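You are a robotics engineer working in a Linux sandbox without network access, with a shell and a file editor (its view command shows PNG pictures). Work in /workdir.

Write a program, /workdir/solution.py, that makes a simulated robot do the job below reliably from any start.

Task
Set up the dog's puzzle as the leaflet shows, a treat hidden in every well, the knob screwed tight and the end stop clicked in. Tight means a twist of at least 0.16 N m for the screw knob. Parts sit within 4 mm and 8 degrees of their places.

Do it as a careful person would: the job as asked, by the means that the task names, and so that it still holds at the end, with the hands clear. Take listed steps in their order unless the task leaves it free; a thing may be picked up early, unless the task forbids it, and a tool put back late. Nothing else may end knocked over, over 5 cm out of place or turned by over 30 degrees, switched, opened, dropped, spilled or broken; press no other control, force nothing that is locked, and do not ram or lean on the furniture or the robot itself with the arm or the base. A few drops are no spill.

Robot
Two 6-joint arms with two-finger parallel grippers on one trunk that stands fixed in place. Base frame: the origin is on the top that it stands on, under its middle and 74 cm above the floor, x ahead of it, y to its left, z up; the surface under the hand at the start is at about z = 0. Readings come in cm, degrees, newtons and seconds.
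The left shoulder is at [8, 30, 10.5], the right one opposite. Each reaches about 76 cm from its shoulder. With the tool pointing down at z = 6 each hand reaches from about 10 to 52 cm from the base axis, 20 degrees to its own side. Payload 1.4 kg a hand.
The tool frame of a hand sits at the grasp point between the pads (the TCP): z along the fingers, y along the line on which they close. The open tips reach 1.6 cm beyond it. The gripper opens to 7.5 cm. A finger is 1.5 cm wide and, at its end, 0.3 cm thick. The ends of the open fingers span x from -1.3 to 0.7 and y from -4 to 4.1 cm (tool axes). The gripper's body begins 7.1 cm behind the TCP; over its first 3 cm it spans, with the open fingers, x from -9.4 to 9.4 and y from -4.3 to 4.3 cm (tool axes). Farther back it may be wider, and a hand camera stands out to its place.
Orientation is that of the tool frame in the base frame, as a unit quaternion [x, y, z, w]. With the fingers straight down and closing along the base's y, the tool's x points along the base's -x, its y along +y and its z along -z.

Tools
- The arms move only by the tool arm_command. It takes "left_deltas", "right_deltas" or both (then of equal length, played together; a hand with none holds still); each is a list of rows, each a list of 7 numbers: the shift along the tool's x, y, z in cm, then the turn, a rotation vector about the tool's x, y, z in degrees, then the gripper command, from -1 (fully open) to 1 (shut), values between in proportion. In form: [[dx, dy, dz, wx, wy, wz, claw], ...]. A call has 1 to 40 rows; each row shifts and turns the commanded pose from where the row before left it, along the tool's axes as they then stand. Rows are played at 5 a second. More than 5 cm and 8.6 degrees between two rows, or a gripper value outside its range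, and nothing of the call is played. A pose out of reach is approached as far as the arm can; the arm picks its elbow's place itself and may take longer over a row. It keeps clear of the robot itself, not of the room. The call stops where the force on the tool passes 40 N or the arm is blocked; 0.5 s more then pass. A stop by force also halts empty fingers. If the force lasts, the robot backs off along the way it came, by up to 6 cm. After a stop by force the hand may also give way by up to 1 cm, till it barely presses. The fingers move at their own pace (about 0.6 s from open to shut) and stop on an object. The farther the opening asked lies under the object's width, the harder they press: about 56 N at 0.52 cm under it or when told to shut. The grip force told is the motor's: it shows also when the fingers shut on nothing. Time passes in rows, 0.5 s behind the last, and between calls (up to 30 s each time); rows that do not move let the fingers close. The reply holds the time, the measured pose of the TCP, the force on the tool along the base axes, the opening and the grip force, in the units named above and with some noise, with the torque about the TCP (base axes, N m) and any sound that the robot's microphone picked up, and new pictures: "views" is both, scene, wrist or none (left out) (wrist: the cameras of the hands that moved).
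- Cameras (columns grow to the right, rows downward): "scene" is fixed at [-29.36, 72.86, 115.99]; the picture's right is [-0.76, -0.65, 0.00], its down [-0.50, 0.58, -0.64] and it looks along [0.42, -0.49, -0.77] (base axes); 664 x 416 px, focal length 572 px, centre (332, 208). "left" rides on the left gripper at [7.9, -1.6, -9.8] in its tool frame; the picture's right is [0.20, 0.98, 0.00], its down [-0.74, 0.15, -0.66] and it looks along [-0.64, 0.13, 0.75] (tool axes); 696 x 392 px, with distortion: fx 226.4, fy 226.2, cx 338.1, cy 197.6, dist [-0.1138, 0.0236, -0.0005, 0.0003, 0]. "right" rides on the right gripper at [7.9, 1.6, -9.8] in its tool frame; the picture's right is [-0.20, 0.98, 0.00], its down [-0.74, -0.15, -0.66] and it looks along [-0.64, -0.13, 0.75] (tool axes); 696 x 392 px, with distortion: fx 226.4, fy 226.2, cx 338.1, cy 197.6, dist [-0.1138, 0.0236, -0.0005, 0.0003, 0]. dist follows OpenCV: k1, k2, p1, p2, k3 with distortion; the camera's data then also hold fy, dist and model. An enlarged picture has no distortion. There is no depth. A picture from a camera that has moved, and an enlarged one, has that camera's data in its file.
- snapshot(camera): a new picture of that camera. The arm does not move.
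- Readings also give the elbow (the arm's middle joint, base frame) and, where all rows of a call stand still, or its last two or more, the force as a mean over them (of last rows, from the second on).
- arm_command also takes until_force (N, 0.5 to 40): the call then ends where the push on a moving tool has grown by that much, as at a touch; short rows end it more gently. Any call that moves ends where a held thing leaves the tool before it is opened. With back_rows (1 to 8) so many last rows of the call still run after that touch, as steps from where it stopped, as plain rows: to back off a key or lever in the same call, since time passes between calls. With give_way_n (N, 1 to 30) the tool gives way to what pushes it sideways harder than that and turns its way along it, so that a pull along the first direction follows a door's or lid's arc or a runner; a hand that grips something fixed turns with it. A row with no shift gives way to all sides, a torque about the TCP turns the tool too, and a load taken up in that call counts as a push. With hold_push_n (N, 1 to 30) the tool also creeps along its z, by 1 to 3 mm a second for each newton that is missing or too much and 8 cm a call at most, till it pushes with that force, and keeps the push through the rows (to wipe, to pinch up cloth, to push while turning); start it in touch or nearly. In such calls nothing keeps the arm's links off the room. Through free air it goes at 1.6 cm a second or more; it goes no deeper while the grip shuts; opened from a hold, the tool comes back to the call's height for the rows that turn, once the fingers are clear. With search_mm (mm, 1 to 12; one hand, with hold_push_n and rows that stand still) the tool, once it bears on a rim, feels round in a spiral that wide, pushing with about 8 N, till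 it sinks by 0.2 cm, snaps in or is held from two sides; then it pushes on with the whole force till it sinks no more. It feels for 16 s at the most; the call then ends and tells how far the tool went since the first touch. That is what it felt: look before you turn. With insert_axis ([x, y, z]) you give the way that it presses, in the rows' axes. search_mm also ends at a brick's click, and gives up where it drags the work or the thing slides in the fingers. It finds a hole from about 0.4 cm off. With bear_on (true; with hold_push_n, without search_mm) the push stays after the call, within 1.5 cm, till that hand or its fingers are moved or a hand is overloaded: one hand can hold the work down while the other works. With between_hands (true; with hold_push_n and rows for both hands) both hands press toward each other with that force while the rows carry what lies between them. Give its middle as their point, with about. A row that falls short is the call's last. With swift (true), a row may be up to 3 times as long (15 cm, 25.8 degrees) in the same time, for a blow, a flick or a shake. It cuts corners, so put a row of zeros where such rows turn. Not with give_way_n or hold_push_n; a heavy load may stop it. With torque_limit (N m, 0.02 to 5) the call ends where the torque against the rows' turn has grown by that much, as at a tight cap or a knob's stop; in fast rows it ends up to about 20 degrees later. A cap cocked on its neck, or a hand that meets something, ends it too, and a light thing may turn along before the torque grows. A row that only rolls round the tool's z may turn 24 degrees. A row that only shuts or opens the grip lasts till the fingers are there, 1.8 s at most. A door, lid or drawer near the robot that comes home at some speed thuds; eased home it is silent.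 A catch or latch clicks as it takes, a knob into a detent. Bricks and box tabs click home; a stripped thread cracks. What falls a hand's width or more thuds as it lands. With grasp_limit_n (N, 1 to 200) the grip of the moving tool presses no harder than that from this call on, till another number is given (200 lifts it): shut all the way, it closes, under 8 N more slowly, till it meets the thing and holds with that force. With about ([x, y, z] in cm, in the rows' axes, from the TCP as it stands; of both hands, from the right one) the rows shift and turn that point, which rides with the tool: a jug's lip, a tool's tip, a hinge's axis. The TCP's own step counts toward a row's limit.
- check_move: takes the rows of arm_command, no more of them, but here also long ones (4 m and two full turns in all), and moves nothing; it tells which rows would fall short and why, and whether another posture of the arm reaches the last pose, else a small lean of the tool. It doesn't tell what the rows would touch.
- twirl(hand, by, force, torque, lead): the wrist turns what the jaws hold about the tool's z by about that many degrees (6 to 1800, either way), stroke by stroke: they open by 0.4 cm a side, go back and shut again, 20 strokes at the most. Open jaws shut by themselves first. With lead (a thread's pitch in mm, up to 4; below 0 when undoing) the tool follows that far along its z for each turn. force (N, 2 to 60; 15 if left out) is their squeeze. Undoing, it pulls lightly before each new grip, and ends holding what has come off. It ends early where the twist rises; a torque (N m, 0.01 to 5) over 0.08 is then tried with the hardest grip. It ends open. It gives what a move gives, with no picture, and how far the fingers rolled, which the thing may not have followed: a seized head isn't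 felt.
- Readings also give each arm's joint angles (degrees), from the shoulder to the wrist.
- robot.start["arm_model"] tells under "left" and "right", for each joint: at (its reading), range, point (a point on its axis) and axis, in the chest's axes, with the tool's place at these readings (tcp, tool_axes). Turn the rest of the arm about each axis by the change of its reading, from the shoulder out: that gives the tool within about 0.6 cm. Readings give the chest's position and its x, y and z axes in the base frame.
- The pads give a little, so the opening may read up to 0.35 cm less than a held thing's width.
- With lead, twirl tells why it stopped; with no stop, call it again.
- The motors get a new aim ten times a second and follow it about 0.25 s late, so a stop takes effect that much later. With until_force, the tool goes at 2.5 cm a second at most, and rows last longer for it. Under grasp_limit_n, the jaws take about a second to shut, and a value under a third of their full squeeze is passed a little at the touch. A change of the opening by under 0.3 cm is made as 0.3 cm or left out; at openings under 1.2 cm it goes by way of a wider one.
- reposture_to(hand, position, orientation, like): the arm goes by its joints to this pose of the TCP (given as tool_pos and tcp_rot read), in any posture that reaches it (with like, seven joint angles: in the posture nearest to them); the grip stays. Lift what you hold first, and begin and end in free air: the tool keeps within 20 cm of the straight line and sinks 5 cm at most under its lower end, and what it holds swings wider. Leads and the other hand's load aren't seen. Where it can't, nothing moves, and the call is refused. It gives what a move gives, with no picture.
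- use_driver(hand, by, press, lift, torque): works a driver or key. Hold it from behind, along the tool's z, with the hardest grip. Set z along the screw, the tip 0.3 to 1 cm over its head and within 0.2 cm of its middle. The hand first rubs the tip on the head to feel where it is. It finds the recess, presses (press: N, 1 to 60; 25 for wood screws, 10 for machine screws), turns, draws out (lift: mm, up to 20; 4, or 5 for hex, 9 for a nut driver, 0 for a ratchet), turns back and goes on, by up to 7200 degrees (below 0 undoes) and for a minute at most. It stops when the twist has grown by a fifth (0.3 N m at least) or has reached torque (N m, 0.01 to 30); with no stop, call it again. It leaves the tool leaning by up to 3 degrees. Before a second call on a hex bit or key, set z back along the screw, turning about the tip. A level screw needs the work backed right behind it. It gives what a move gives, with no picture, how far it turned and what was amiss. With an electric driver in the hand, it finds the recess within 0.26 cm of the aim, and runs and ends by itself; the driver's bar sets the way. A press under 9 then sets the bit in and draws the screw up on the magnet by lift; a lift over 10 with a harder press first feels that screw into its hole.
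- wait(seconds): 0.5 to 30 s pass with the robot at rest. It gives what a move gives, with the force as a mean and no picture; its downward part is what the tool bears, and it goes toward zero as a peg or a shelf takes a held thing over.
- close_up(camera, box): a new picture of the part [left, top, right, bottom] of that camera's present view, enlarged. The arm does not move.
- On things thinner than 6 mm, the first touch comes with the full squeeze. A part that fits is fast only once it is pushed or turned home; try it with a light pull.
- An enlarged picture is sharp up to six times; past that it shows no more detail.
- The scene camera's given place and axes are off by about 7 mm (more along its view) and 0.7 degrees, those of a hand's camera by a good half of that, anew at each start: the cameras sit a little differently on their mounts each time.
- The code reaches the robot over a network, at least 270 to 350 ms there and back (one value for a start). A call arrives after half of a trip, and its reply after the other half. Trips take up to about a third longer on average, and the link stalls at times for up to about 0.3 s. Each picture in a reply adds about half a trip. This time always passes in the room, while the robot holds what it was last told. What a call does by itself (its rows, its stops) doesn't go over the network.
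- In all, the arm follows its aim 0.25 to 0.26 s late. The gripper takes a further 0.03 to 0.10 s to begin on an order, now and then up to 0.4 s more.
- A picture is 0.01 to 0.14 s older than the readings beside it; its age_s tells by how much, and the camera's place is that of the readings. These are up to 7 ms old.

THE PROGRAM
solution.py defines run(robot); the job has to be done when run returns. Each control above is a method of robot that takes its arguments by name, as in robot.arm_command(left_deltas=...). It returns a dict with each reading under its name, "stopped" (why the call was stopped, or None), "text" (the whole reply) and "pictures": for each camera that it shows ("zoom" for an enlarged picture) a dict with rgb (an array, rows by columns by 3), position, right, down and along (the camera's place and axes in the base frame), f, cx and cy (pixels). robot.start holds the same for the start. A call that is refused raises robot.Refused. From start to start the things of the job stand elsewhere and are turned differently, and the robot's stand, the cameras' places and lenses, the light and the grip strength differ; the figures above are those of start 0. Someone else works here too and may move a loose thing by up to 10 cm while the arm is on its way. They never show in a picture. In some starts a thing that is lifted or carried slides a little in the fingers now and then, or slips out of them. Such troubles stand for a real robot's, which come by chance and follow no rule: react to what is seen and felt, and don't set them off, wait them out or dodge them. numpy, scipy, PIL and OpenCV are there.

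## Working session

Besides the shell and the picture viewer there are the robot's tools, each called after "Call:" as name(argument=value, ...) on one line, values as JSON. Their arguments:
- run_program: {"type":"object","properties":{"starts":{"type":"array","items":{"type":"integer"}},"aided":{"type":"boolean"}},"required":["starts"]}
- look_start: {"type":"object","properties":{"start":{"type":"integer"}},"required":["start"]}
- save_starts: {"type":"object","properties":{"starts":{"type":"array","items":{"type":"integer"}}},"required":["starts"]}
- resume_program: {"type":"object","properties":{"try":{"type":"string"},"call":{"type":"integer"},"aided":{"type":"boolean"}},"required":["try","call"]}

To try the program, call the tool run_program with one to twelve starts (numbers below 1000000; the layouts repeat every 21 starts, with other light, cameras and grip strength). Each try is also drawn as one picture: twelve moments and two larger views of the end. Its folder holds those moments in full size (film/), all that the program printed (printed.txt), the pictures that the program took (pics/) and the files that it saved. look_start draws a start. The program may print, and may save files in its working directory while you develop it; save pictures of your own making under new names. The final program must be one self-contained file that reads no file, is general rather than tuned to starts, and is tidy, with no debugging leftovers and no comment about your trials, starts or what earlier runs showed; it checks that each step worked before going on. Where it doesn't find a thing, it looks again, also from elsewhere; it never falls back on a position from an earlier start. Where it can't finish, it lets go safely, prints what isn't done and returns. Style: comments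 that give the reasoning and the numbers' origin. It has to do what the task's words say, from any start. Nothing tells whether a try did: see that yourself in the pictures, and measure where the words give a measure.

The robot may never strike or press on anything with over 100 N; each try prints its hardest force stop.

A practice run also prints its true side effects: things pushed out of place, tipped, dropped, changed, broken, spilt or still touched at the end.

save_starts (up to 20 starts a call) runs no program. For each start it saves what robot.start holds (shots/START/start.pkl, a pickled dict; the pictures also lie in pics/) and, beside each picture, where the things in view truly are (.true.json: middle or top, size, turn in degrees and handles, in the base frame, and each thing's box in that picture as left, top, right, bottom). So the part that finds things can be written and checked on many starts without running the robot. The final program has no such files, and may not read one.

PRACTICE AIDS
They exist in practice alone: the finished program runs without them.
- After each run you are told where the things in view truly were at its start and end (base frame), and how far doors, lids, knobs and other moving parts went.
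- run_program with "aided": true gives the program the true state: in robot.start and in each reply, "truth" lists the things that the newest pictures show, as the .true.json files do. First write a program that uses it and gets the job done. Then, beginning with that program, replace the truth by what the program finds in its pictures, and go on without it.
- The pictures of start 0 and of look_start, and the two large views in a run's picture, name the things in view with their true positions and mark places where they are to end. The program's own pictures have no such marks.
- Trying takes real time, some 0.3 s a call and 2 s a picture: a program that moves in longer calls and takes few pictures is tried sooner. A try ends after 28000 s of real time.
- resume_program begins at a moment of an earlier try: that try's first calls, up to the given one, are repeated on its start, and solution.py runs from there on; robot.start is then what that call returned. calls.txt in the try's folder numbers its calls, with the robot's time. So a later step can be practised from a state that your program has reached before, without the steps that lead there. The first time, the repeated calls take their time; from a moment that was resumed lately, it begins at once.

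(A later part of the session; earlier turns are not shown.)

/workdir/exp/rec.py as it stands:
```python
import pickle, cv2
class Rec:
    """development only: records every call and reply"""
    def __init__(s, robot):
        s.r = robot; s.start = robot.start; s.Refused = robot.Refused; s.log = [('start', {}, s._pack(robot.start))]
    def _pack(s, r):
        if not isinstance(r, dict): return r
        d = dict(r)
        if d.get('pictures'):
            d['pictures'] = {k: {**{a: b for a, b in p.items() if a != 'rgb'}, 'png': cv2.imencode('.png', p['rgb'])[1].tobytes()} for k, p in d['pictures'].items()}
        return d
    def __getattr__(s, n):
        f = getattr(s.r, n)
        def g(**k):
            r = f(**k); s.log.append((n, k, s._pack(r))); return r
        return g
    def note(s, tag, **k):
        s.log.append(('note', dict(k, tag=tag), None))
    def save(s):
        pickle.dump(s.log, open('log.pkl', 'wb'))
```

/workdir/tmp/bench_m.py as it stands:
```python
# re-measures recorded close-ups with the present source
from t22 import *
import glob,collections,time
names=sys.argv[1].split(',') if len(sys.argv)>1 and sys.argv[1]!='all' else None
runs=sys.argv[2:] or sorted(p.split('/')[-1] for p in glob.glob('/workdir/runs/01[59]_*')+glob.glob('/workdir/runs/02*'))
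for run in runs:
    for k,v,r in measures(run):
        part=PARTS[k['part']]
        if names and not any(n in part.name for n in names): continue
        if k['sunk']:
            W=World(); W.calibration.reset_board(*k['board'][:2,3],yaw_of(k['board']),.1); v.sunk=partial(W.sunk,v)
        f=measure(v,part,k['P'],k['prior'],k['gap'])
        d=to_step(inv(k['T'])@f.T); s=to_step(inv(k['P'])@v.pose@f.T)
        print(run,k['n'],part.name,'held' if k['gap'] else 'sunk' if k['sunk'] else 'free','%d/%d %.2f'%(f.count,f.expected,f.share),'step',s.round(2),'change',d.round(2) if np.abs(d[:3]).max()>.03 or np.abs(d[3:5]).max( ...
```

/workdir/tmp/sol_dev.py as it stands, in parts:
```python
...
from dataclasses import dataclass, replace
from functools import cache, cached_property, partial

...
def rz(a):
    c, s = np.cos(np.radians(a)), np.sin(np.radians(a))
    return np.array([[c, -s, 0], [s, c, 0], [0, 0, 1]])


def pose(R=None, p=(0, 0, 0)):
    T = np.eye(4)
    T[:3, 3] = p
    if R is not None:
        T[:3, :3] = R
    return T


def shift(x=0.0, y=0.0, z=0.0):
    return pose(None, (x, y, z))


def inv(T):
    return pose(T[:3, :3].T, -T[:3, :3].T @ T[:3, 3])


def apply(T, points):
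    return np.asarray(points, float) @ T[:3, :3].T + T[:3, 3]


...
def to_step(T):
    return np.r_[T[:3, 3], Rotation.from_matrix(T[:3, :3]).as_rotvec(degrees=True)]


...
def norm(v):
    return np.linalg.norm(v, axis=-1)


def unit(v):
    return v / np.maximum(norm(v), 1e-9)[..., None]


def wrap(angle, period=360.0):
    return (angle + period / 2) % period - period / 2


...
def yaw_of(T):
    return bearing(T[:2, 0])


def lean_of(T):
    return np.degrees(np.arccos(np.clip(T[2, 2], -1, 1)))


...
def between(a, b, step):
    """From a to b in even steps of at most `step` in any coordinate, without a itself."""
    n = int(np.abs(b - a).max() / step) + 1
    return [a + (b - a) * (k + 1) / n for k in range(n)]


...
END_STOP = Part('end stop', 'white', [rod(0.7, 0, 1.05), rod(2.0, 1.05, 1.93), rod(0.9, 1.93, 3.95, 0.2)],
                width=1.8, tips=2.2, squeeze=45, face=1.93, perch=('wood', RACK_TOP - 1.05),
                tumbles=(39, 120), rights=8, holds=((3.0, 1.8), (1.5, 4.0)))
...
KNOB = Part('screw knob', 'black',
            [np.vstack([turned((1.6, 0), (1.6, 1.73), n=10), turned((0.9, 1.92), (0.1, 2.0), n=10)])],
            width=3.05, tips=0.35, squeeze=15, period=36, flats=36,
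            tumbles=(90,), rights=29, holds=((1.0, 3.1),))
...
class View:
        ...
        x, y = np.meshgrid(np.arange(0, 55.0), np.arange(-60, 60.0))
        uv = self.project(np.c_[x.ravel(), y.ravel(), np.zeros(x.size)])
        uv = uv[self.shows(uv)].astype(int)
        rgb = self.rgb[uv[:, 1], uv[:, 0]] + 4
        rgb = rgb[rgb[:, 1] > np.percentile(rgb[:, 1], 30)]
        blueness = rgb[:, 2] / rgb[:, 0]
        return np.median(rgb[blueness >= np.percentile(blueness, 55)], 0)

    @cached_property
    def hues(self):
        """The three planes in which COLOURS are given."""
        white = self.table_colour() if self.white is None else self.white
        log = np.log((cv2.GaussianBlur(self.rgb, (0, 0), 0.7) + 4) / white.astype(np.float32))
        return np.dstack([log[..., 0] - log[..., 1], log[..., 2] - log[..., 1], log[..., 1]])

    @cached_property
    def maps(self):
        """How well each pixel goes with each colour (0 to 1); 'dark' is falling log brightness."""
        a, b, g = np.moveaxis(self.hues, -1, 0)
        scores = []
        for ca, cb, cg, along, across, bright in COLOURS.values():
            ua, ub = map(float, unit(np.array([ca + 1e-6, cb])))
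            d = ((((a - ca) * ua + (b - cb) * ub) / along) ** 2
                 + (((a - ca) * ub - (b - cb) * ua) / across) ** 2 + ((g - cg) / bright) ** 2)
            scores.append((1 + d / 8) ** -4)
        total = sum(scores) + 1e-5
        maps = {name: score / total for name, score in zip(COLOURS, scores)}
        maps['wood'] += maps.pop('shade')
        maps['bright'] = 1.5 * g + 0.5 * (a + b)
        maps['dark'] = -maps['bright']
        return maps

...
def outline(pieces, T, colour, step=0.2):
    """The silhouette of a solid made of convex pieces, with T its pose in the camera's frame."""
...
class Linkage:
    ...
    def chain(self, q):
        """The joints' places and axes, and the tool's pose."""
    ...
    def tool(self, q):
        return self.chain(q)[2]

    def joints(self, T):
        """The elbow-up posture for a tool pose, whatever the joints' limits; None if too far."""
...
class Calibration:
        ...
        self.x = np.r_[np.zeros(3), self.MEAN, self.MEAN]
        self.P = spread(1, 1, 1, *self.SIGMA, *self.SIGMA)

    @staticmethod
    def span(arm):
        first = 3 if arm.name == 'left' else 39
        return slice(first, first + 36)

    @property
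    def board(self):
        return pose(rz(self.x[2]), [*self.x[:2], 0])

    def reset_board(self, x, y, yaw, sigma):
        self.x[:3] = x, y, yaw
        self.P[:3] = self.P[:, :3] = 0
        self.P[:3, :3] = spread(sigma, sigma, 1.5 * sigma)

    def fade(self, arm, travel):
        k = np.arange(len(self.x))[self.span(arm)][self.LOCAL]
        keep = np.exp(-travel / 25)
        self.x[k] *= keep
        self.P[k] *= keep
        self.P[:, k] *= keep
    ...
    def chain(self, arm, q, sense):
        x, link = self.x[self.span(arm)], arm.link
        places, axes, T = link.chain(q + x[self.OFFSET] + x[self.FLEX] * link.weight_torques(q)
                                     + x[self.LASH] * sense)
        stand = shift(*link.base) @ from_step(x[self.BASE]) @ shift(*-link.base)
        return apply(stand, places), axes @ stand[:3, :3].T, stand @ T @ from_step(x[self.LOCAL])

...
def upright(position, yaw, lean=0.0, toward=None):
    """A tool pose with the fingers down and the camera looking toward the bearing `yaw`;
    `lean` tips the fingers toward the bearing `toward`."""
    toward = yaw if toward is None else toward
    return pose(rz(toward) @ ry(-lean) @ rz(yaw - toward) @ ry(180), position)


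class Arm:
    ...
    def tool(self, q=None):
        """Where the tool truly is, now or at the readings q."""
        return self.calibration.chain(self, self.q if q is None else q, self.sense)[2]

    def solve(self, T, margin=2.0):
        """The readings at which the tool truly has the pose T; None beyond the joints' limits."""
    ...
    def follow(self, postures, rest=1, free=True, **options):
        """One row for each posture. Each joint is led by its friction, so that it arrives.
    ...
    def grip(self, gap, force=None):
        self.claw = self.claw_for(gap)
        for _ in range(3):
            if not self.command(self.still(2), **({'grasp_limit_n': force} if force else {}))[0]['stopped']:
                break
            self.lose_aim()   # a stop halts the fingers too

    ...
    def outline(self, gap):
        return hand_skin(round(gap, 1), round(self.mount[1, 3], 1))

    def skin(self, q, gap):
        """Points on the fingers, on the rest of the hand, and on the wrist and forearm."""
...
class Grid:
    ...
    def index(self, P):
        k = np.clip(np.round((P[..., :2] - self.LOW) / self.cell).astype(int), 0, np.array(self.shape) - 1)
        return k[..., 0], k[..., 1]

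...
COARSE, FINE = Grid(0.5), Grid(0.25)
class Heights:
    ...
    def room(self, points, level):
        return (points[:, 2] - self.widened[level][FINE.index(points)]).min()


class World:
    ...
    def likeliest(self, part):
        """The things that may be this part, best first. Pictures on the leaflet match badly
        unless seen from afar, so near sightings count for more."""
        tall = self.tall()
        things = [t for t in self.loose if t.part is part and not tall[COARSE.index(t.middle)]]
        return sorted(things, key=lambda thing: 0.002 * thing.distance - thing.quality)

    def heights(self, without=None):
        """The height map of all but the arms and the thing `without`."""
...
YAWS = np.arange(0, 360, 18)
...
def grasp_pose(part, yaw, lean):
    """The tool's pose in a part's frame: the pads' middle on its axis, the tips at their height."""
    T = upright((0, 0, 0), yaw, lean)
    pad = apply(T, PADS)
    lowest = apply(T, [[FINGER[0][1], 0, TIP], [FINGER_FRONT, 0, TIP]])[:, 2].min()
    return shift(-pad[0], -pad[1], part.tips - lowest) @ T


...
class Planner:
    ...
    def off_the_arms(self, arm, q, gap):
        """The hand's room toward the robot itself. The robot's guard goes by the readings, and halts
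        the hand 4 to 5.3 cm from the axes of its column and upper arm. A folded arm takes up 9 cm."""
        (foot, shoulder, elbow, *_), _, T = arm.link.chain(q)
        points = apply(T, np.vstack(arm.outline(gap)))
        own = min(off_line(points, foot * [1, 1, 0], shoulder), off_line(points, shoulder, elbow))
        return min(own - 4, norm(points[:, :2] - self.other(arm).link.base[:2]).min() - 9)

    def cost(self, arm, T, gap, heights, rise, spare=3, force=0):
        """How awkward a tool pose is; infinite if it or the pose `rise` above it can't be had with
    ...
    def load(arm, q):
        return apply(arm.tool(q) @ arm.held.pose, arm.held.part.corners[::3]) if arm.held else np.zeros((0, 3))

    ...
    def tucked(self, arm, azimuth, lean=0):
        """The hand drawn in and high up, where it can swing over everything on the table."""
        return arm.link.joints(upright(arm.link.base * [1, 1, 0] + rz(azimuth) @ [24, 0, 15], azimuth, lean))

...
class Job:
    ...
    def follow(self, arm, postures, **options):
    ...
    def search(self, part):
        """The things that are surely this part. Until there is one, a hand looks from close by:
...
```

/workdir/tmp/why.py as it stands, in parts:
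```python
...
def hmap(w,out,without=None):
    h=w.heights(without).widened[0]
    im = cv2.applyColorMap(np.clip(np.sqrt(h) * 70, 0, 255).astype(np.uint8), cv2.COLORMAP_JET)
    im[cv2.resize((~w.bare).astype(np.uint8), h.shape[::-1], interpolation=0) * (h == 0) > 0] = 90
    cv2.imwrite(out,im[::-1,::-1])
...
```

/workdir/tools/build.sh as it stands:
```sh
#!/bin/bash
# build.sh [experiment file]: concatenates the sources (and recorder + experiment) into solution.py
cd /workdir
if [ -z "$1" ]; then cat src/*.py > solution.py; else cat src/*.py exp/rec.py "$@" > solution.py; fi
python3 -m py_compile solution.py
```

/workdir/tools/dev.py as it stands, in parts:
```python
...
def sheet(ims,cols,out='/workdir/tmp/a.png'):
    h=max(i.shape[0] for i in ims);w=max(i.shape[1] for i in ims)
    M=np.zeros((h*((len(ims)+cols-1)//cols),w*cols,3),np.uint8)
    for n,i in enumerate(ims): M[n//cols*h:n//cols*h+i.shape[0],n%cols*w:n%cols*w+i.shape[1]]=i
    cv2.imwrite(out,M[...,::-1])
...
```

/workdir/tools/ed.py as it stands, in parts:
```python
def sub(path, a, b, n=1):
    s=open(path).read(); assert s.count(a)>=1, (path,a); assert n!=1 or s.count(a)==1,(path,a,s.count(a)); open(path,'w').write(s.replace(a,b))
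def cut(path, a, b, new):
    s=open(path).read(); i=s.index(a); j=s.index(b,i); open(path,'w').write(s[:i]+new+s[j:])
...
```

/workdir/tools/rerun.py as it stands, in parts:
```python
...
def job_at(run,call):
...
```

View /workdir/tmp/a.png

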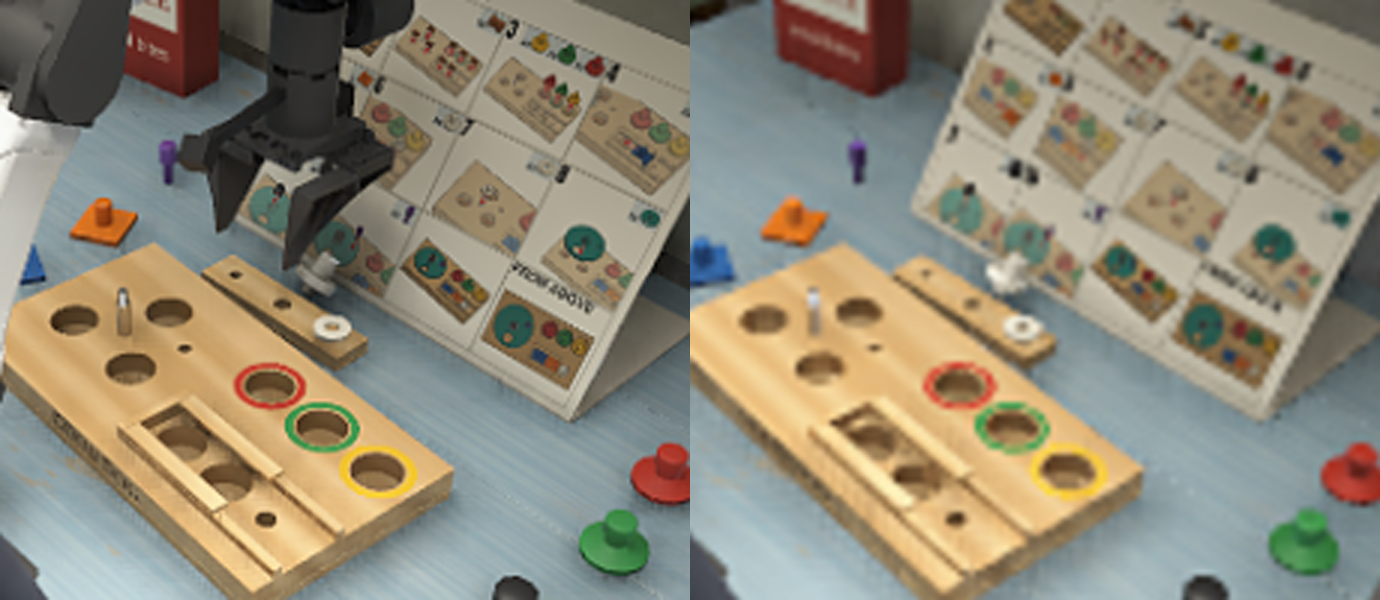

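```bash
cd /workdir && grep -n "loose screw\|^\[[0-9 ]*\] board" runs/020_start15/dbg.txt; grep -h "loose screw\|loose locking\|loose end stop" runs/019_start*/dbg.txt runs/020_start*/dbg.txt | awk '{$1="";$2="";print}' | grep -v "q0.[56]" | sort | cut -c1-80; (PYTHONPATH=tools:$PYTHONPATH python3 tools/rerun.py 020_start15 461 &  PYTHONPATH=tools:$PYTHONPATH python3 tools/rerun.py 020_start16 411; wait) 2>&1 | tail; cat tmp/t23.py tmp/why.py
```

```text
28:[36 141] board [ 27.84  24.33 -89.63]
36:[36 141]    loose screw knob [ 34.4 -44.6   1.5] -168 q0.59 d28 lean 90 
37:[36 141]    loose screw knob [57.   1.9  0. ] 0 q0.95 d33 lean 0 
  loose end stop [ 21.3 -32.2 0. ] 0 q0.75 d20 lean 0
  loose end stop [ 38.7 -13.8 1. ] 0 q0.81 d33 lean 0
  loose end stop [ 40.2 -11.1 1. ] 0 q0.89 d36 lean 0
  loose end stop [ 40.3 -10.8 1. ] 0 q0.81 d49 lean 0
  loose end stop [ 45.7 -26. 0. ] 0 q0.90 d35 lean 0
  loose end stop [ 45.8 -25.8 0. ] 0 q0.90 d35 lean 0
  loose end stop [10.2 11.5 0. ] 0 q0.86 d37 lean 0
  loose end stop [30.7 9.3 0. ] 0 q0.89 d23 lean 0
  loose end stop [42.9 12.1 0. ] 0 q0.83 d35 lean 0
  loose end stop [42.9 12.2 0. ] 0 q0.85 d35 lean 0
  loose end stop [44.2 29.9 0.9] 0 q0.81 d44 lean 0
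  loose end stop [44.2 6.6 0. ] 0 q0.71 d31 lean 0
  loose end stop [53.8 2.5 0. ] 0 q0.88 d33 lean 0
  loose end stop [53.8 2.5 0. ] 0 q0.88 d34 lean 0
  loose end stop [8.4 7. 0. ] 0 q0.90 d40 lean 0
  loose locking peg [ 37.6 -25.7 0. ] 0 q0.91 d39 lean 0
  loose locking peg [ 41.4 -30.8 0. ] 0 q0.88 d35 lean 0
  loose locking peg [ 41.5 -30.7 0. ] 0 q0.89 d35 lean 0
  loose locking peg [30.7 29.8 0. ] 0 q0.88 d40 lean 0
  loose locking peg [40.4 -4. 0. ] 0 q0.89 d24 lean 0
  loose locking peg [40.4 -4. 0. ] 0 q0.89 d24 lean 0
  loose locking peg [40.7 24.8 0.9] 60 q0.78 d36 lean 90
  loose locking peg [41.1 24.5 0. ] 0 q0.92 d34 lean 0
  loose locking peg [43.4 25.1 0. ] 0 q0.79 d40 lean 0
  loose locking peg [43.7 5.5 0. ] 0 q0.89 d29 lean 0
  loose locking peg [44.3 47.8 0. ] 0 q0.88 d31 lean 0
  loose locking peg [46.7 44.1 0. ] 0 q0.91 d56 lean 0
  loose locking peg [50.9 53.3 0. ] 0 q0.88 d69 lean 0
  loose locking peg [52.6 17.8 0. ] 0 q0.74 d54 lean 0
  loose locking peg [52.6 32.2 0. ] 0 q0.87 d49 lean 0
  loose locking peg [52.9 17.9 0. ] 0 q0.89 d42 lean 0
  loose locking peg [54.4 24.2 0. ] 0 q0.84 d45 lean 0
  loose locking peg [54.9 24. 0. ] 0 q0.88 d46 lean 0
  loose screw knob [ 31.9 -28. 0. ] 0 q0.92 d31 lean 0
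  loose screw knob [ 31.9 -28. 0. ] 24 q0.93 d23 lean 0
  loose screw knob [ 33.8 -53. 0. ] 24 q0.86 d34 lean 0
  loose screw knob [ 35.8 -42.7 0. ] 12 q0.90 d36 lean 0
  loose screw knob [ 35.9 -42.6 0. ] 12 q0.93 d36 lean 0
  loose screw knob [ 42.8 -12.7 0. ] 12 q0.89 d37 lean 0
  loose screw knob [ 44.8 -25.2 0. ] 12 q0.92 d34 lean 0
  loose screw knob [ 45.4 -32.4 0. ] 0 q0.91 d40 lean 0
  loose screw knob [ 47.5 -12.6 0. ] 12 q0.89 d52 lean 0
  loose screw knob [ 47.6 -12.6 0. ] 12 q0.88 d52 lean 0
  loose screw knob [ 8.6 -38. 1.5] 0 q0.80 d22 lean 90
  loose screw knob [ 8.6 21.6 0. ] 0 q0.84 d27 lean 0
  loose screw knob [-0.4 -8.4 0. ] 12 q0.95 d39 lean 0
  loose screw knob [-5.5 8. 0. ] 0 q0.79 d41 lean 0
  loose screw knob [10.7 -9.4 0. ] 0 q0.89 d41 lean 0
  loose screw knob [10.8 -9.3 0. ] 12 q0.93 d25 lean 0
  loose screw knob [21.9 54.6 0. ] 24 q0.70 d26 lean 0
  loose screw knob [31.8 -5.4 0. ] 0 q0.95 d21 lean 0
  loose screw knob [43.6 -5.6 0. ] 0 q0.92 d34 lean 0
  loose screw knob [46.3 10.4 0. ] 24 q0.94 d36 lean 0
  loose screw knob [57. 1.9 0. ] 0 q0.95 d33 lean 0
ended Stop() 462
ended Stop() 412
import sys; sys.path.insert(0,'/workdir/tools')
from rerun import *
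job=job_at('019_start13',181); w=job.world; pl=job.planner
t=w.likeliest(TREAT)[1]; print([(u.pose[:3,3],round(yaw_of(u.pose)),u.quality) for u in w.likeliest(TREAT)])
arm=job.arms[1]; h=w.heights(t)
def why(T,gap,rise):
    q=arm.solve(T,3)
    if q is None: return 'reach %s'%(arm.link.joints(T))
    hi=arm.solve(shift(z=rise)@T,3)
    if hi is None: return 'reach_high'
    tips,body,links=arm.skin(q,gap)
    return '%s room %.2f %.2f tips %.2f body %.2f links %.2f'%(q.round(0),pl.off_the_arms(arm,q,gap),pl.off_the_arms(arm,hi,gap),h.room(tips,0),h.room(body,1),h.room(links,1))
for y in (0,180):
    for l in (*LEANS,-40,40): print(y,l,why(t.pose@grasp_pose(TREAT,y,l),3.6,2.55))
for side in (90,270):
    for lean in range(-35,50,7):
        T = upright(apply(t.pose, [0, 0, .7]), yaw_of(t.pose) + side, lean) @ shift(0.1, 0, -0.9); tips=hand_skin(3.8,0)[0]
        T = shift(z=max(t.footing[2, 3] + 0.25 - apply(T, tips)[:, 2].min(), 0)) @ T
        print(side,lean,why(T,5.2,rise_over(t,T)))
print(pl.rescue(t).cost)
from why import hmap
hmap(w,'/workdir/tmp/a.png',t)
import sys; sys.path.insert(0,'/workdir/tools')
from rerun import *
import collections
def why(pl,arm,T,gap,heights,rise,spare=3):
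    q=arm.solve(T,spare)
    if q is None: return 'reach'
    if arm.solve(shift(z=rise)@T,spare) is None: return 'reach_high'
    tips,body,links=arm.skin(q,gap)
    d=pl.off_the_arms(arm,np.vstack([tips,body]))
    if d<0.3*spare+.5: return 'column'
    if tips[:, 2].min() < TOP and pl.world.on_board(T[:3, 3]): tips[:, 2] = np.maximum(tips[:, 2], LIP_TOP)
    if heights.room(tips,0)<=-.05: return 'tips'
    if heights.room(body,1)<=.8: return 'body'
    if heights.room(links,1)<=.8: return 'links'
    return 'ok'
def table(pl,part,P,heights,rise=None):
    gap, rise = (part.width + 0.8, rise) if rise else (part.width + SLACK, part.height - part.tips + 1.8)
    for arm in pl.arms:
        c=collections.Counter(why(pl,arm,P@grasp_pose(part,y,l),gap,heights,rise) for l in LEANS for y in YAWS if y%(part.flats or 1)==0)
        print('     ',arm.name,dict(c))
def hmap(w,out,without=None):
    h=w.heights(without).widened[0]
    im = cv2.applyColorMap(np.clip(np.sqrt(h) * 70, 0, 255).astype(np.uint8), cv2.COLORMAP_JET)
    im[cv2.resize((~w.bare).astype(np.uint8), h.shape[::-1], interpolation=0) * (h == 0) > 0] = 90
    cv2.imwrite(out,im[::-1,::-1])
if __name__=='__main__':
  for run,call in (('015_start13',160),('015_start4',114),('015_start7',199),('015_start9',190)):
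    job=job_at(run,call); w=job.world; pl=job.planner
    goal=next(g for g in GOALS if g not in job.done)
    print('==',run,goal.name,'board',w.calibration.x[:3])
    poses,rise=pl.stations(goal); print('  place',poses[0][:3,3]); table(pl,goal.part,poses[0],w.heights(),rise)
    for t in w.likeliest(goal.part):
        print('  thing',t.pose[:3,3],round(yaw_of(t.pose)),'q%.2f d%.0f'%(t.quality,t.distance)); table(pl,goal.part,t.pose,w.heights(t))
    hmap(w,'/workdir/tmp/m_%s.png'%run)
```

View /workdir/runs/020_start15/film.png

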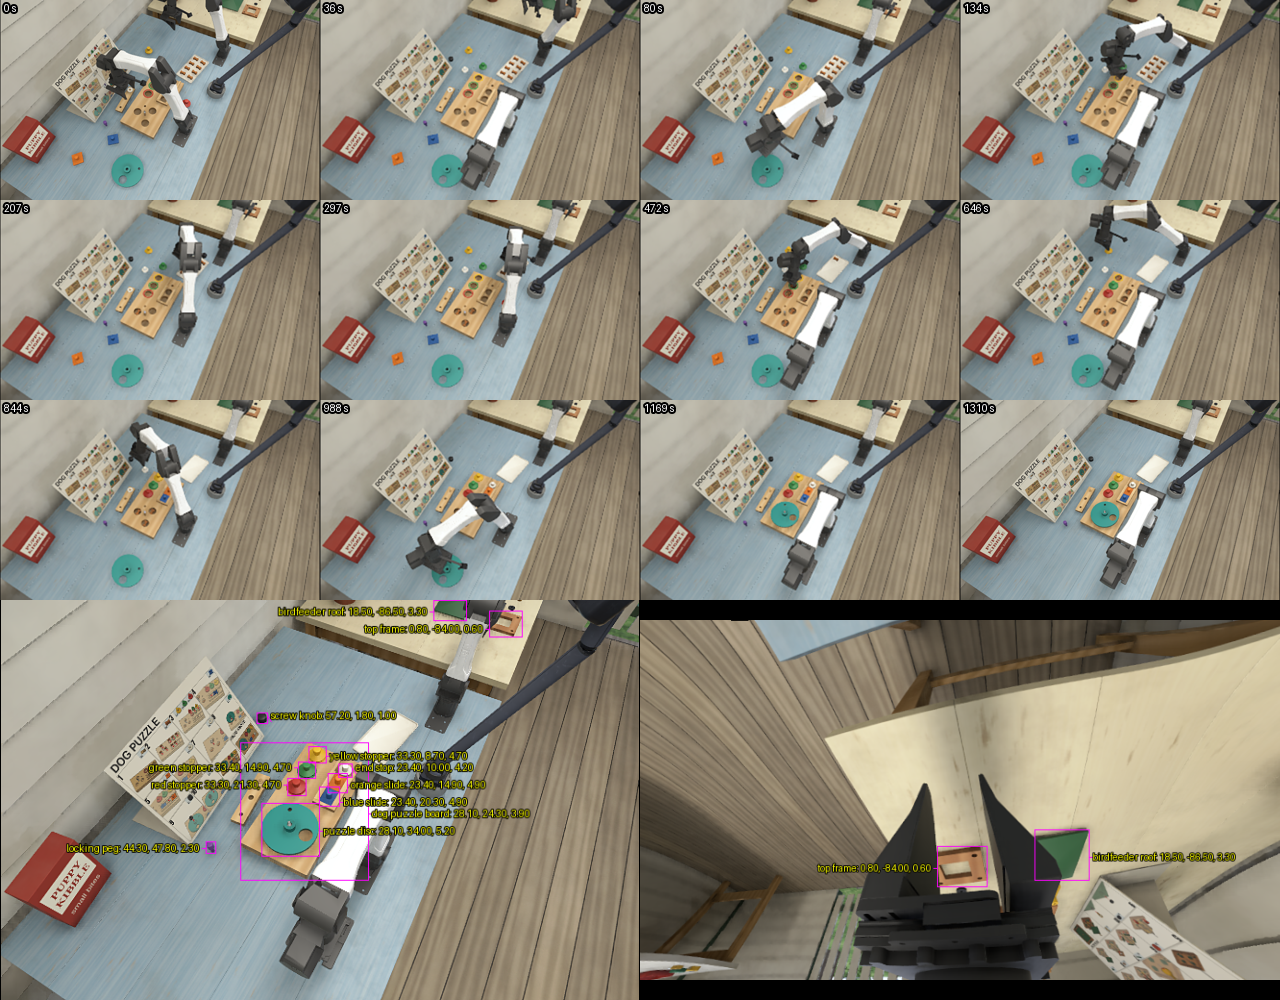

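```bash
cd /workdir && cat > tmp/t27.py <<'E'
from rerun import *
from why import hmap
def why(job,arm,T,gap,rise,h):
    pl=job.planner
    q=arm.solve(T,3)
    if q is None: return None
    hi=arm.solve(shift(z=rise)@T,3)
    if hi is None: return 'reach_high'
    tips,body,links=arm.skin(q,gap)
    k=(body[:,2]-h.widened[1][FINE.index(body)]).argmin()
    return '%s room %.2f tips %.2f body %.2f %s links %.2f cost %.1f'%(q.round(0),pl.off_the_arms(arm,q,gap),h.room(tips,0),h.room(body,1),body[k].round(1),h.room(links,1),pl.cost(arm,T,gap,h,rise))
if __name__=='__main__':
  job=job_at('020_start15',461); w=job.world
  t=w.likeliest(KNOB)[0]; print(t.pose[:3,3],yaw_of(t.pose)); h=w.heights(t)
  for arm in job.arms:
    for y in YAWS[::2]:
        for l in (12,22,30,34,38,42):
            r=why(job,arm,t.pose@grasp_pose(KNOB,y,l),4.85,3.45,h)
            if r: print(arm.name,round(wrap(y+yaw_of(t.pose))),l,r)
  hmap(w,'/workdir/tmp/m1.png',t)
  job=job_at('020_start16',411); w=job.world
  print([(u.pose[:3,3],round(yaw_of(u.pose)),round(lean_of(u.pose)),u.quality) for u in w.likeliest(END_STOP)])
  hmap(w,'/workdir/tmp/m2.png',None)
  sheet([cv2.resize(cv2.imread('/workdir/tmp/m%d.png'%i)[40:240,180:440,::-1],None,fx=2.5,fy=2.5,interpolation=0) for i in (1,2)],2)
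E
PYTHONPATH=tools:tmp:$PYTHONPATH python3 tmp/t27.py
```

```text
[ 34.396 -44.641   1.522] -167.99999999999997
right 48 12 [ 10.  42. 154. -74.  77. -95.] room 9.39 tips -4.00 body -7.24 [ 35.7 -34.3  -7.2] links -8.17 cost inf
right 48 22 [  9.  35. 160. -72.  67. -93.] room 10.05 tips -3.24 body -6.28 [ 34.1 -33.3  -6.3] links -6.53 cost inf
right 48 30 [  8.  29. 165. -72.  58. -94.] room 10.95 tips -2.60 body -5.44 [ 32.8 -32.7  -5.4] links -5.40 cost inf
right 48 34 [  7.  26. 168. -72.  53. -95.] room 11.57 tips -2.27 body -5.00 [ 32.1 -32.5  -5. ] links -4.86 cost inf
right 48 38 [  5.  23. 170. -71.  47. -96.] room 12.20 tips -1.94 body -4.54 [ 31.5 -32.4  -4.5] links -4.34 cost inf
right 84 12 [ 10.  35. 148. -29.  78. -99.] room 10.95 tips -3.43 body -7.55 [ 30.  -35.5  -7.5] links -5.50 cost inf
right 84 22 [  9.  25. 150. -18.  68. -96.] room 12.62 tips -2.19 body -6.01 [ 29.2 -34.3  -6. ] links -2.35 cost inf
right 84 30 [  8.  17. 152. -12.  60. -97.] room 14.29 tips -1.15 body -4.65 [ 28.6 -33.6  -4.6] links -0.06 cost inf
right 84 34 [  7.  13. 152.  -9.  55. -98.] room 15.20 tips -0.62 body -3.93 [ 28.3 -33.3  -3.9] links 1.02 cost inf
right 84 38 [  6.   9. 153.  -6.  51. -99.] room 14.89 tips -0.27 body -3.19 [ 28.  -33.1  -3.2] links 2.06 cost inf
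right 84 42 [   4.    6.  153.   -3.   46. -100.] room 14.54 tips -0.04 body -2.44 [ 27.7 -33.   -2.4] links 2.94 cost inf
right 120 12 [  10.   36.  139.   14.   80. -100.] room 15.45 tips -3.43 body -7.55 [ 34.7 -34.5  -7.5] links -2.50 cost inf
right 120 22 [ 10.  31. 135.  27.  70. -96.] room 15.62 tips -2.19 body -6.01 [ 34.9 -33.1  -6. ] links 0.48 cost inf
right 120 30 [  9.  27. 133.  34.  62. -96.] room 15.59 tips -1.15 body -4.65 [ 35.2 -32.2  -4.6] links 2.82 cost inf
right 120 34 [  8.  25. 132.  36.  58. -97.] room 15.62 tips -0.62 body -3.93 [ 35.3 -31.8  -3.9] links 3.96 cost inf
right 120 38 [  7.  23. 130.  39.  54. -98.] room 15.68 tips -0.27 body -3.19 [ 35.5 -31.5  -3.2] links 5.07 cost inf
right 120 42 [  6.  22. 129.  41.  51. -99.] room 15.75 tips -0.04 body -2.44 [ 35.7 -31.3  -2.4] links 6.15 cost inf
right 156 12 [ 10.  44. 128.  55.  81. -98.] room 13.41 tips -4.00 body -7.24 [ 29.1 -35.7  -7.2] links -2.30 cost inf
right 156 22 [ 10.  44. 121.  66.  71. -94.] room 14.10 tips -3.24 body -6.28 [ 30.1 -34.2  -6.3] links -0.46 cost inf
right 156 30 [  9.  44. 115.  72.  63. -94.] room 14.14 tips -2.60 body -5.44 [ 31.  -33.1  -5.4] links 0.99 cost inf
right 156 34 [  8.  44. 113.  75.  60. -94.] room 14.18 tips -2.27 body -5.00 [ 31.5 -32.6  -5. ] links 1.69 cost inf
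right 156 38 [  8.  44. 110.  77.  56. -95.] room 14.22 tips -1.94 body -4.54 [ 32.1 -32.2  -4.5] links 2.38 cost inf
right 156 42 reach_high
[(array([23.312, -4.591,  0.   ]), 0, 0, np.float64(0.5897766323024055)), (array([47.608, 30.576,  0.443]), 72, 39, 0.55)]
```

View /workdir/tmp/a.png

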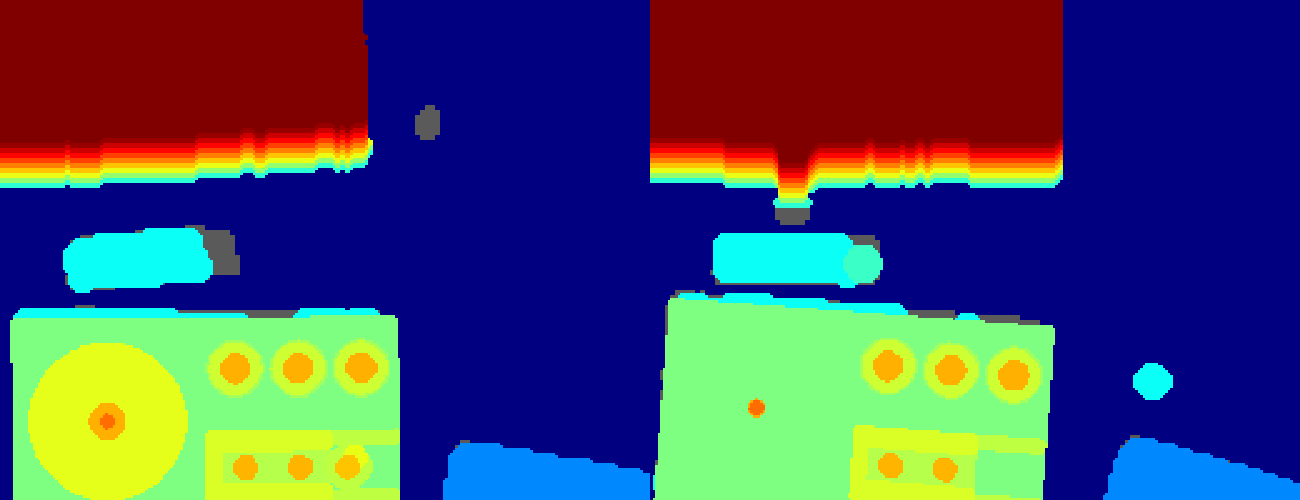

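```bash
cd /workdir && sed -i 's/t=w.likeliest(KNOB)\[0\]/t=max(w.likeliest(KNOB),key=lambda t:t.pose[0,3])/' tmp/t27.py && PYTHONPATH=tools:tmp:$PYTHONPATH python3 tmp/t27.py | head -30; python3 - <<'E'
import sys; sys.path[:0]=['/workdir/tools']
from rerun import *
job=job_at('020_start15',461); a=job.arms[0]; print(a.link.low,a.link.high,a.link.upper,a.link.fore,a.link.wrist,a.link.tip,a.link.base)
for lean in (0,12,22,30,34,38,42,46):
    r=40
    while a.solve(shift(4.8+r,30)@grasp_pose(KNOB,0,lean),3) is not None and a.solve(shift(4.8+r,30,3.45)@grasp_pose(KNOB,0,lean),3) is not None: r+=.25
    T=shift(4.8+r-.25,30)@grasp_pose(KNOB,0,lean); q=a.solve(T,3); print(lean,r,q.round(0),[round(p[:,2].min(),1) for p in a.skin(q,4.8)])
E
```

```text
[64.901 -8.433  0.   ] 12.0
right 12 38 reach_high
right 12 42 [21. 58. 50. 30.  7.  7.] room 26.48 tips 0.35 body 3.15 [ 50.9 -11.3   3.1] links 7.74 cost 0.1
right 48 42 [ 16.  64.  38.  41. -20. -25.] room 24.46 tips 0.35 body 3.15 [ 55.3 -19.    3.1] links 8.33 cost 0.6
[(array([23.312, -4.591,  0.   ]), 0, 0, np.float64(0.5897766323024055)), (array([47.608, 30.576,  0.443]), 72, 39, 0.55)]
[-173.  -88.    2.  -88.  -88. -118.] [148. 118. 175.  88.  88. 118.] 26.405594104280254 25.215570586445196 7.400811179468176 [ 4.4   -0.005 16.633] [ 5.99 29.98 10.5 ]
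0 45.75 [-0. 54. 49. 76. -0.  0.] [np.float64(0.4), np.float64(7.8), np.float64(15.1)]
12 52.0 [-0. 59. 40. 68. -0.  0.] [np.float64(0.3), np.float64(7.6), np.float64(13.6)]
22 56.75 [-0. 60. 38. 59. -0.  0.] [np.float64(0.3), np.float64(6.8), np.float64(12.0)]
30 60.5 [-0. 62. 37. 50. -0.  0.] [np.float64(0.3), np.float64(5.0), np.float64(10.4)]
34 62.25 [-0. 62. 38. 45. -0.  0.] [np.float64(0.3), np.float64(4.0), np.float64(9.5)]
38 64.25 [-0. 64. 36. 41. -0.  0.] [np.float64(0.3), np.float64(3.1), np.float64(8.6)]
42 66.0 [-0. 65. 36. 36. -0.  0.] [np.float64(0.3), np.float64(2.1), np.float64(7.7)]
46 67.75 [-0. 66. 36. 31. -0. -0.] [np.float64(0.3), np.float64(1.1), np.float64(6.7)]
```

```bash
cd /workdir && grep -n "hues" src/*.py; cat > exp/probe.py <<'E'

def run(robot):
    import pickle
    job = Job(robot); arm = job.arms[1]; pl = job.planner; rng = np.random.default_rng(1); out = []
    arm.follow(between(arm.q, pl.tucked(arm, 30), 6), rest=3)
    def pts(q, gap):
        return apply(arm.link.tool(q), np.vstack(arm.outline(gap)))
    def rand(near):
        while True:
            az = rng.uniform(50, 145); roll = rng.uniform(-115, 115)
            T = upright(arm.link.base * [1, 1, 0] + rz(az) @ [rng.uniform(14, 42), 0, rng.uniform(2, 22)], az + roll, rng.uniform(-30, 39))
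            q = arm.link.joints(T)
            if q is not None and (q > arm.link.low + 3).all() and (q < arm.link.high - 3).all() and pts(q, 3)[:, 2].min() > .3: return q
    for gap in (3.0, 6.0):
        arm.grip(gap)
        for n in range(300):
            while True:
                a = rand(0); d = norm(pts(a, gap)[:, :2]).min()
                if not (6 < d < 9 and pl.off_the_arms(arm, a, gap) > 1.5): continue
                if not all(norm(pts(q, gap)[:, :2]).min() > 5.5 and pl.off_the_arms(arm, q, gap) > 1.2 for q in between(arm.aim, a, 12)): continue
                break
            T = arm.link.tool(a); P = pts(a, gap); p = P[norm(P[:, :2]).argmin()]; v = -unit(np.r_[p[:2], 0])
            poses = [arm.link.tool(arm.aim + (a - arm.aim) * k / 10) for k in range(11)] + [shift(*v * .25 * k) @ T for k in range(1, 31)]
            rows = [[*map(float, to_step(inv(A) @ B)), arm.claw] for A, B in zip(poses, poses[1:])]
            try: r = robot.check_move(right_deltas=rows)
            except robot.Refused as e: print(e); continue
            if n < 3: print(r['text'][:900])
            out.append((gap, poses, r['text']))
    pickle.dump(out, open('probe.pkl', 'wb'))
E
tools/build.sh exp/probe.py
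```

```text
src/c_vision.py:92:    def hues(self):
src/c_vision.py:101:        a, b, g = np.moveaxis(self.hues, -1, 0)
```

Call:
run_program(starts=[0], aided=true)

```text
start 0: the program ran to its end; ended at 229 s after 603 calls; force stops 0; side effects: none; picture: runs/021_start0/film.png
truly, at the start (base frame, cm): dog puzzle board middle [29.1, 3.5, 3.9], turned -89.0 degrees; bone shaped treat middle [30.9, -21.6, 1.1], turned -15.0 degrees; bone shaped treat middle [29.8, -26.4, 1.1], turned -9.0 degrees; bone shaped treat middle [28.7, -31.1, 1.1], turned -17.0 degrees; bone shaped treat middle [27.6, -35.9, 1.1], turned -21.0 degrees; bone shaped treat middle [36.2, -22.8, 1.1], turned -5.0 degrees; bone shaped treat middle [35.1, -27.6, 1.1], turned -12.0 degrees; bone shaped treat middle [33.9, -32.4, 1.1], turned -11.0 degrees; bone shaped treat middle [32.8, -37.1, 1.1], turned -12.0 degrees; red stopper middle [4.3, -10.3, 2.0], turned 16.0 degrees; green stopper middle [42.9, -47.4, 2.0], turned -100.0 degrees; yellow stopper middle [45.5, -32.0, 2.0], turned -9.0 degrees; blue slide middle [54.2, 30.8, 1.6], turned 80.0 degrees; orange slide middle [46.7, 46.1, 1.6], turned 177.0 degrees; spacer ring middle [46.4, -4.9, 2.3], turned -92.0 degrees; puzzle disc middle [22.9, 34.9, 1.4], turned 143.0 degrees
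truly, at the end (base frame, cm): dog puzzle board middle [29.1, 3.5, 3.9], turned -89.0 degrees; bone shaped treat middle [30.9, -21.6, 1.1], turned -15.0 degrees; bone shaped treat middle [29.8, -26.4, 1.1], turned -9.0 degrees; bone shaped treat middle [28.7, -31.1, 1.1], turned -17.0 degrees; bone shaped treat middle [27.6, -35.9, 1.1], turned -21.0 degrees; bone shaped treat middle [36.2, -22.8, 1.1], turned -5.0 degrees; bone shaped treat middle [35.1, -27.6, 1.1], turned -12.0 degrees; bone shaped treat middle [33.9, -32.4, 1.1], turned -11.0 degrees; bone shaped treat middle [32.8, -37.1, 1.1], turned -12.0 degrees; red stopper middle [4.3, -10.3, 2.0], turned 16.0 degrees; green stopper middle [42.9, -47.4, 2.0], turned -100.0 degrees; yellow stopper middle [45.5, -32.0, 2.0], turned -9.0 degrees; blue slide middle [54.2, 30.8, 1.6], turned 80.0 degrees; orange slide middle [46.7, 46.1, 1.6], turned 177.0 degrees; spacer ring middle [46.4, -4.9, 2.3], turned -92.0 degrees; puzzle disc middle [22.9, 34.9, 1.4], turned 143.0 degrees
every row is in reach
every row is in reach
every row is in reach
right hand would fall short: row 24, 25, 26, 27, 28, 29, 30, 31, 32, 33, 34, 35, 36, 37, 38, 39, 40 (row 24: the arm would meet the robot's body; short by 0.4 cm and 0.0 degrees; no clear posture reaches the last pose from here; it does with the tool turned by [-5.0, 14.0, -4.0] degrees about the base axes)
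every row is in reach
every row is in reach
```

```bash
cd /workdir && cat > tmp/t28.py <<'E'
from rerun import *
import re,collections
job=job_at('020_start14',472); arm=job.arms[1]
D=pickle.load(open('/workdir/runs/021_start0/probe.pkl','rb'))
def parts(T,gap):
    q=arm.link.joints(T)
    if q is None: return None
    places,axes,T=arm.link.chain(q); tips,body=arm.outline(gap)
    cam=body[:,0]>3
    spine=np.array(between(places[4]+10.5*axes[4],places[4],1)+between(places[3],places[2],1))
    return dict(tips=apply(T,tips),body=apply(T,body[~cam]),cam=apply(T,body[cam]),spine=spine)
R=[];free=[]
for gap,poses,text in D:
    m=re.search(r'\(row (\d+): ([^;]*)',text)
    if m and 'body' not in m[2]: continue
    k=int(m[1]) if m else 40
    if k<=10: print('early',text[:100]); continue
    P=parts(poses[k],gap)
    if P is None: continue
    A=np.vstack([P['tips'],P['body'],P['cam']]); i=norm(A[:,:2]).argmin()
    which=min(('tips','body','cam'),key=lambda n:norm(P[n][:,:2]).min())
    (R if m else free).append((norm(A[i,:2]),A[i,2],A[i,0],A[i,1],which,norm(P['spine'][:,:2]).min(),apply(inv(poses[k]),A[i])))
print(len(R),len(free))
R.sort(key=lambda r:-r[0])
for r in R[:14]: print('%.1f z %.0f x %.1f y %.1f %s spine %.1f'%r[:6],r[6].round(1))
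for z in range(0,45,5):
    v=[r[0] for r in R if z<=r[1]<z+5]
    print(z,len(v),np.percentile(v,[0,25,50,75,100]).round(1) if v else '', 'free',sum(z<=r[1]<z+5 for r in free))
E
PYTHONPATH=tools:tmp:$PYTHONPATH python3 tmp/t28.py
```

```text
early right hand would fall short: row 10, 30 (row 10: the arm would meet the robot's body; short by 0.5 c
early right hand would fall short: row 10, 11, 12, 13, 14, 15, 16, 17, 39, 40 (row 10: the arm would meet 
early right hand would fall short: row 10 (row 10: the arm would meet the robot's body; short by 0.6 cm an
early right hand would fall short: row 10, 26, 27, 28, 29, 30, 31, 32, 33, 34, 35, 36, 37, 38, 39, 40 (row
early right hand would fall short: row 10 (row 10: the arm would meet the robot's body; short by 1.3 cm an
early right hand would fall short: row 10, 11, 17, 18, 19, 20, 21, 22, 23, 24, 25, 26, 27, 28, 29, 30, 31,
133 450
4.7 z 7 x 2.7 y 3.9 body spine 3.6 [-7.5  4.8 -9. ]
4.6 z 11 x 2.4 y -3.9 body spine 9.8 [-9.4 -4.8 -9. ]
4.5 z 19 x 0.8 y -4.4 body spine 9.5 [-2.8 -4.8 -7.7]
4.4 z 7 x 3.7 y -2.3 body spine 7.4 [-9.4  3.8 -9. ]
4.2 z 13 x 3.2 y -2.7 body spine 8.8 [-9.4 -4.8 -9. ]
4.2 z 12 x 3.2 y -2.7 body spine 8.5 [-9.6 -5.7 -8. ]
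4.0 z 15 x 2.3 y -3.3 body spine 5.7 [ -7.    1.5 -16. ]
3.9 z 16 x 1.4 y -3.6 body spine 9.0 [-9.6 -5.7 -8. ]
3.7 z 11 x 3.7 y -0.2 body spine 12.8 [ 0.9  5.7 -5.9]
3.7 z 13 x 0.9 y -3.6 body spine 9.5 [-9.4 -4.8 -9. ]
3.7 z 3 x 0.6 y 3.7 tips spine 11.5 [ 0.7 -1.8  1.6]
3.5 z 7 x 3.1 y -1.7 body spine 11.1 [-2.9  5.7 -5.9]
3.4 z 9 x 2.1 y -2.6 cam spine 9.7 [ 7.1  2.4 -9.9]
3.3 z 17 x 2.5 y -2.2 body spine 7.6 [-9.4 -4.8 -9. ]
0 1 [3.7 3.7 3.7 3.7 3.7] free 0
5 21 [1.1 2.2 2.5 2.8 4.7] free 17
10 68 [0.2 1.  1.7 2.4 4.6] free 88
15 34 [0.1 0.2 0.5 1.6 4.5] free 164
20 9 [0.  0.3 0.5 0.7 1. ] free 117
25 0  free 57
30 0  free 7
35 0  free 0
40 0  free 0
```

```bash
cd /workdir && cat >> tmp/t28.py <<'E'
print()
for gap,poses,text in D:
    m=re.search(r'\(row (\d+): ([^;]*)',text)
    if m and int(m[1])<=10:
        T=poses[10]; q=arm.link.joints(T); P=parts(T,gap); places=arm.link.chain(q)[0]
        print(q.round(0),'tool',T[:3,3].round(0),{n:(round(norm(p[:,:2]).min(),1),p[norm(p[:,:2]).argmin()].round(0)) for n,p in P.items() if n in('body','spine')},'own',{n:(round(norm(p[:,:2]-arm.link.base[:2]).min(),1),p[norm(p[:,:2]-arm.link.base[:2]).argmin()].round(0)) for n,p in P.items() if n in('cam',)})
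# which point of the hand/arm lies at a constant distance from which fixed point at the halts?
H=[];F=[]
for gap,poses,text in D:
    m=re.search(r'\(row (\d+): ([^;]*)',text)
    if m and 'body' in m[2] and int(m[1])>10: H.append(poses[int(m[1])]); F+=poses[11:int(m[1])-1:3]
    elif not m: F+=poses[11::4]
H=np.array(H);F=np.array(F)
for x in (-9,-7,-4.4,-2,0,4,8):
    for z in (-16,-12,-8,-4,0):
        h=H@[x,0,z,1]; f=F@[x,0,z,1]
        dh=norm(h[:,:2]); df=norm(f[:,:2])
        if np.percentile(dh,20)<np.percentile(df,.3)+1.5: print(x,z,'halts',np.percentile(dh,[5,25,50,75]).round(1),'free',np.percentile(df,[0,.3,1,3]).round(1))
E
PYTHONPATH=tools:tmp:$PYTHONPATH python3 tmp/t28.py | tail -n +31 | sed 's/np.float64//g;s/array//g' | cut -c1-250
```

```text
[ 95. -15. 143.  58.  -8.  54.] tool [ -1. -17.   3.] {'body': ((7.0), ([ 4., -6.,  9.])), 'spine': ((13.4), ([  5., -13.,  18.]))} own {'cam': ((14.6), ([ -5., -20.,  16.]))}
[ 87. -25. 141.  63.  -2. -59.] tool [ 10. -16.   5.] {'body': ((8.4), ([ 5., -7., 11.])), 'spine': ((15.9), ([  7., -14.,  22.]))} own {'cam': ((11.3), ([ 15., -23.,  15.]))}
[128. -36. 153.  49.  36.  67.] tool [  2. -14.   3.] {'body': ((7.8), ([-1., -8., 14.])), 'spine': ((19.9), ([ -2., -20.,  19.]))} own {'cam': ((12.4), ([ -5., -24.,   6.]))}
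[ 96. -22. 143.  57.  -4. -69.] tool [  8. -14.   3.] {'body': ((6.6), ([ 0., -7., 10.])), 'spine': ((14.3), ([  4., -14.,  20.]))} own {'cam': ((13.9), ([ 14., -19.,  12.]))}
[ 92. -26. 145.  55.   6.  44.] tool [  4. -16.   3.] {'body': ((8.1), ([ 6., -6., 11.])), 'spine': ((15.5), ([  5., -15.,  20.]))} own {'cam': ((11.0), ([ -2., -23.,  12.]))}
[ 98. -12. 136.  64.   6. -39.] tool [  9. -16.   5.] {'body': ((6.3), ([ 5., -4., 11.])), 'spine': ((11.4), ([  3., -11.,  28.]))} own {'cam': ((9.7), ([ 12., -23.,  16.]))}
```

```bash
cd /workdir && cat tools/ed.py && cat > tmp/p21.py <<'E'
from ed import *
sub(A,"from functools import cache, cached_property, partial","from functools import cache, cached_property, lru_cache, partial")
cut(C,"    @cached_property\n    def hues(self):","        scores = []\n",'''    @property
    @lru_cache(maxsize=2)   # they take up 15 MB a picture
    def maps(self):
        """How well each pixel goes with each colour (0 to 1); 'dark' is falling log brightness."""
        log = np.log((cv2.GaussianBlur(self.rgb, (0, 0), 0.7) + 4) / self.white.astype(np.float32))
        a, b, g = log[..., 0] - log[..., 1], log[..., 2] - log[..., 1], log[..., 1]
''')
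E
grep -n "def cut" -A8 tools/ed.py; grep -n "View(" src/*.py tools/*.py tmp/t_plan.py tmp/bench_m.py
```

```text
def sub(path, a, b, n=1):
    s=open(path).read(); assert s.count(a)>=1, (path,a); assert n!=1 or s.count(a)==1,(path,a,s.count(a)); open(path,'w').write(s.replace(a,b))
def cut(path, a, b, new):
    s=open(path).read(); i=s.index(a); j=s.index(b,i); open(path,'w').write(s[:i]+new+s[j:])
A,B,C,D,E,F,G=['/workdir/src/'+n for n in('a_geom.py','b_parts.py','c_vision.py','d_arm.py','e_world.py','f_plan.py','g_job.py')]
T='/workdir/exp/trace.py'
3:def cut(path, a, b, new):
4-    s=open(path).read(); i=s.index(a); j=s.index(b,i); open(path,'w').write(s[:i]+new+s[j:])
5-A,B,C,D,E,F,G=['/workdir/src/'+n for n in('a_geom.py','b_parts.py','c_vision.py','d_arm.py','e_world.py','f_plan.py','g_job.py')]
6-T='/workdir/exp/trace.py'
src/d_arm.py:188:        self.lens = View(robot.start['pictures'][name])
src/d_arm.py:209:            self.mounts.append(inv(read) @ View(reply['pictures'][self.name]).told)
src/d_arm.py:319:        view = View(picture, self.lens.white)
tools/dev.py:25:            v=View(unpack(L[i+1][2]['pictures']['zoom']),k.get('white'))
tools/replay.py:18:        if 'scene' in r['pictures']: scenes.append(View(r['pictures']['scene']))
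tools/replay.py:31:            v=View(unpack(pic),k['white']); v.pose=k['pose']; v.mount=k['mount']; v.gap=k['vgap']
tmp/t_plan.py:15:    W.note_table(View(D['pictures']['scene']))
```

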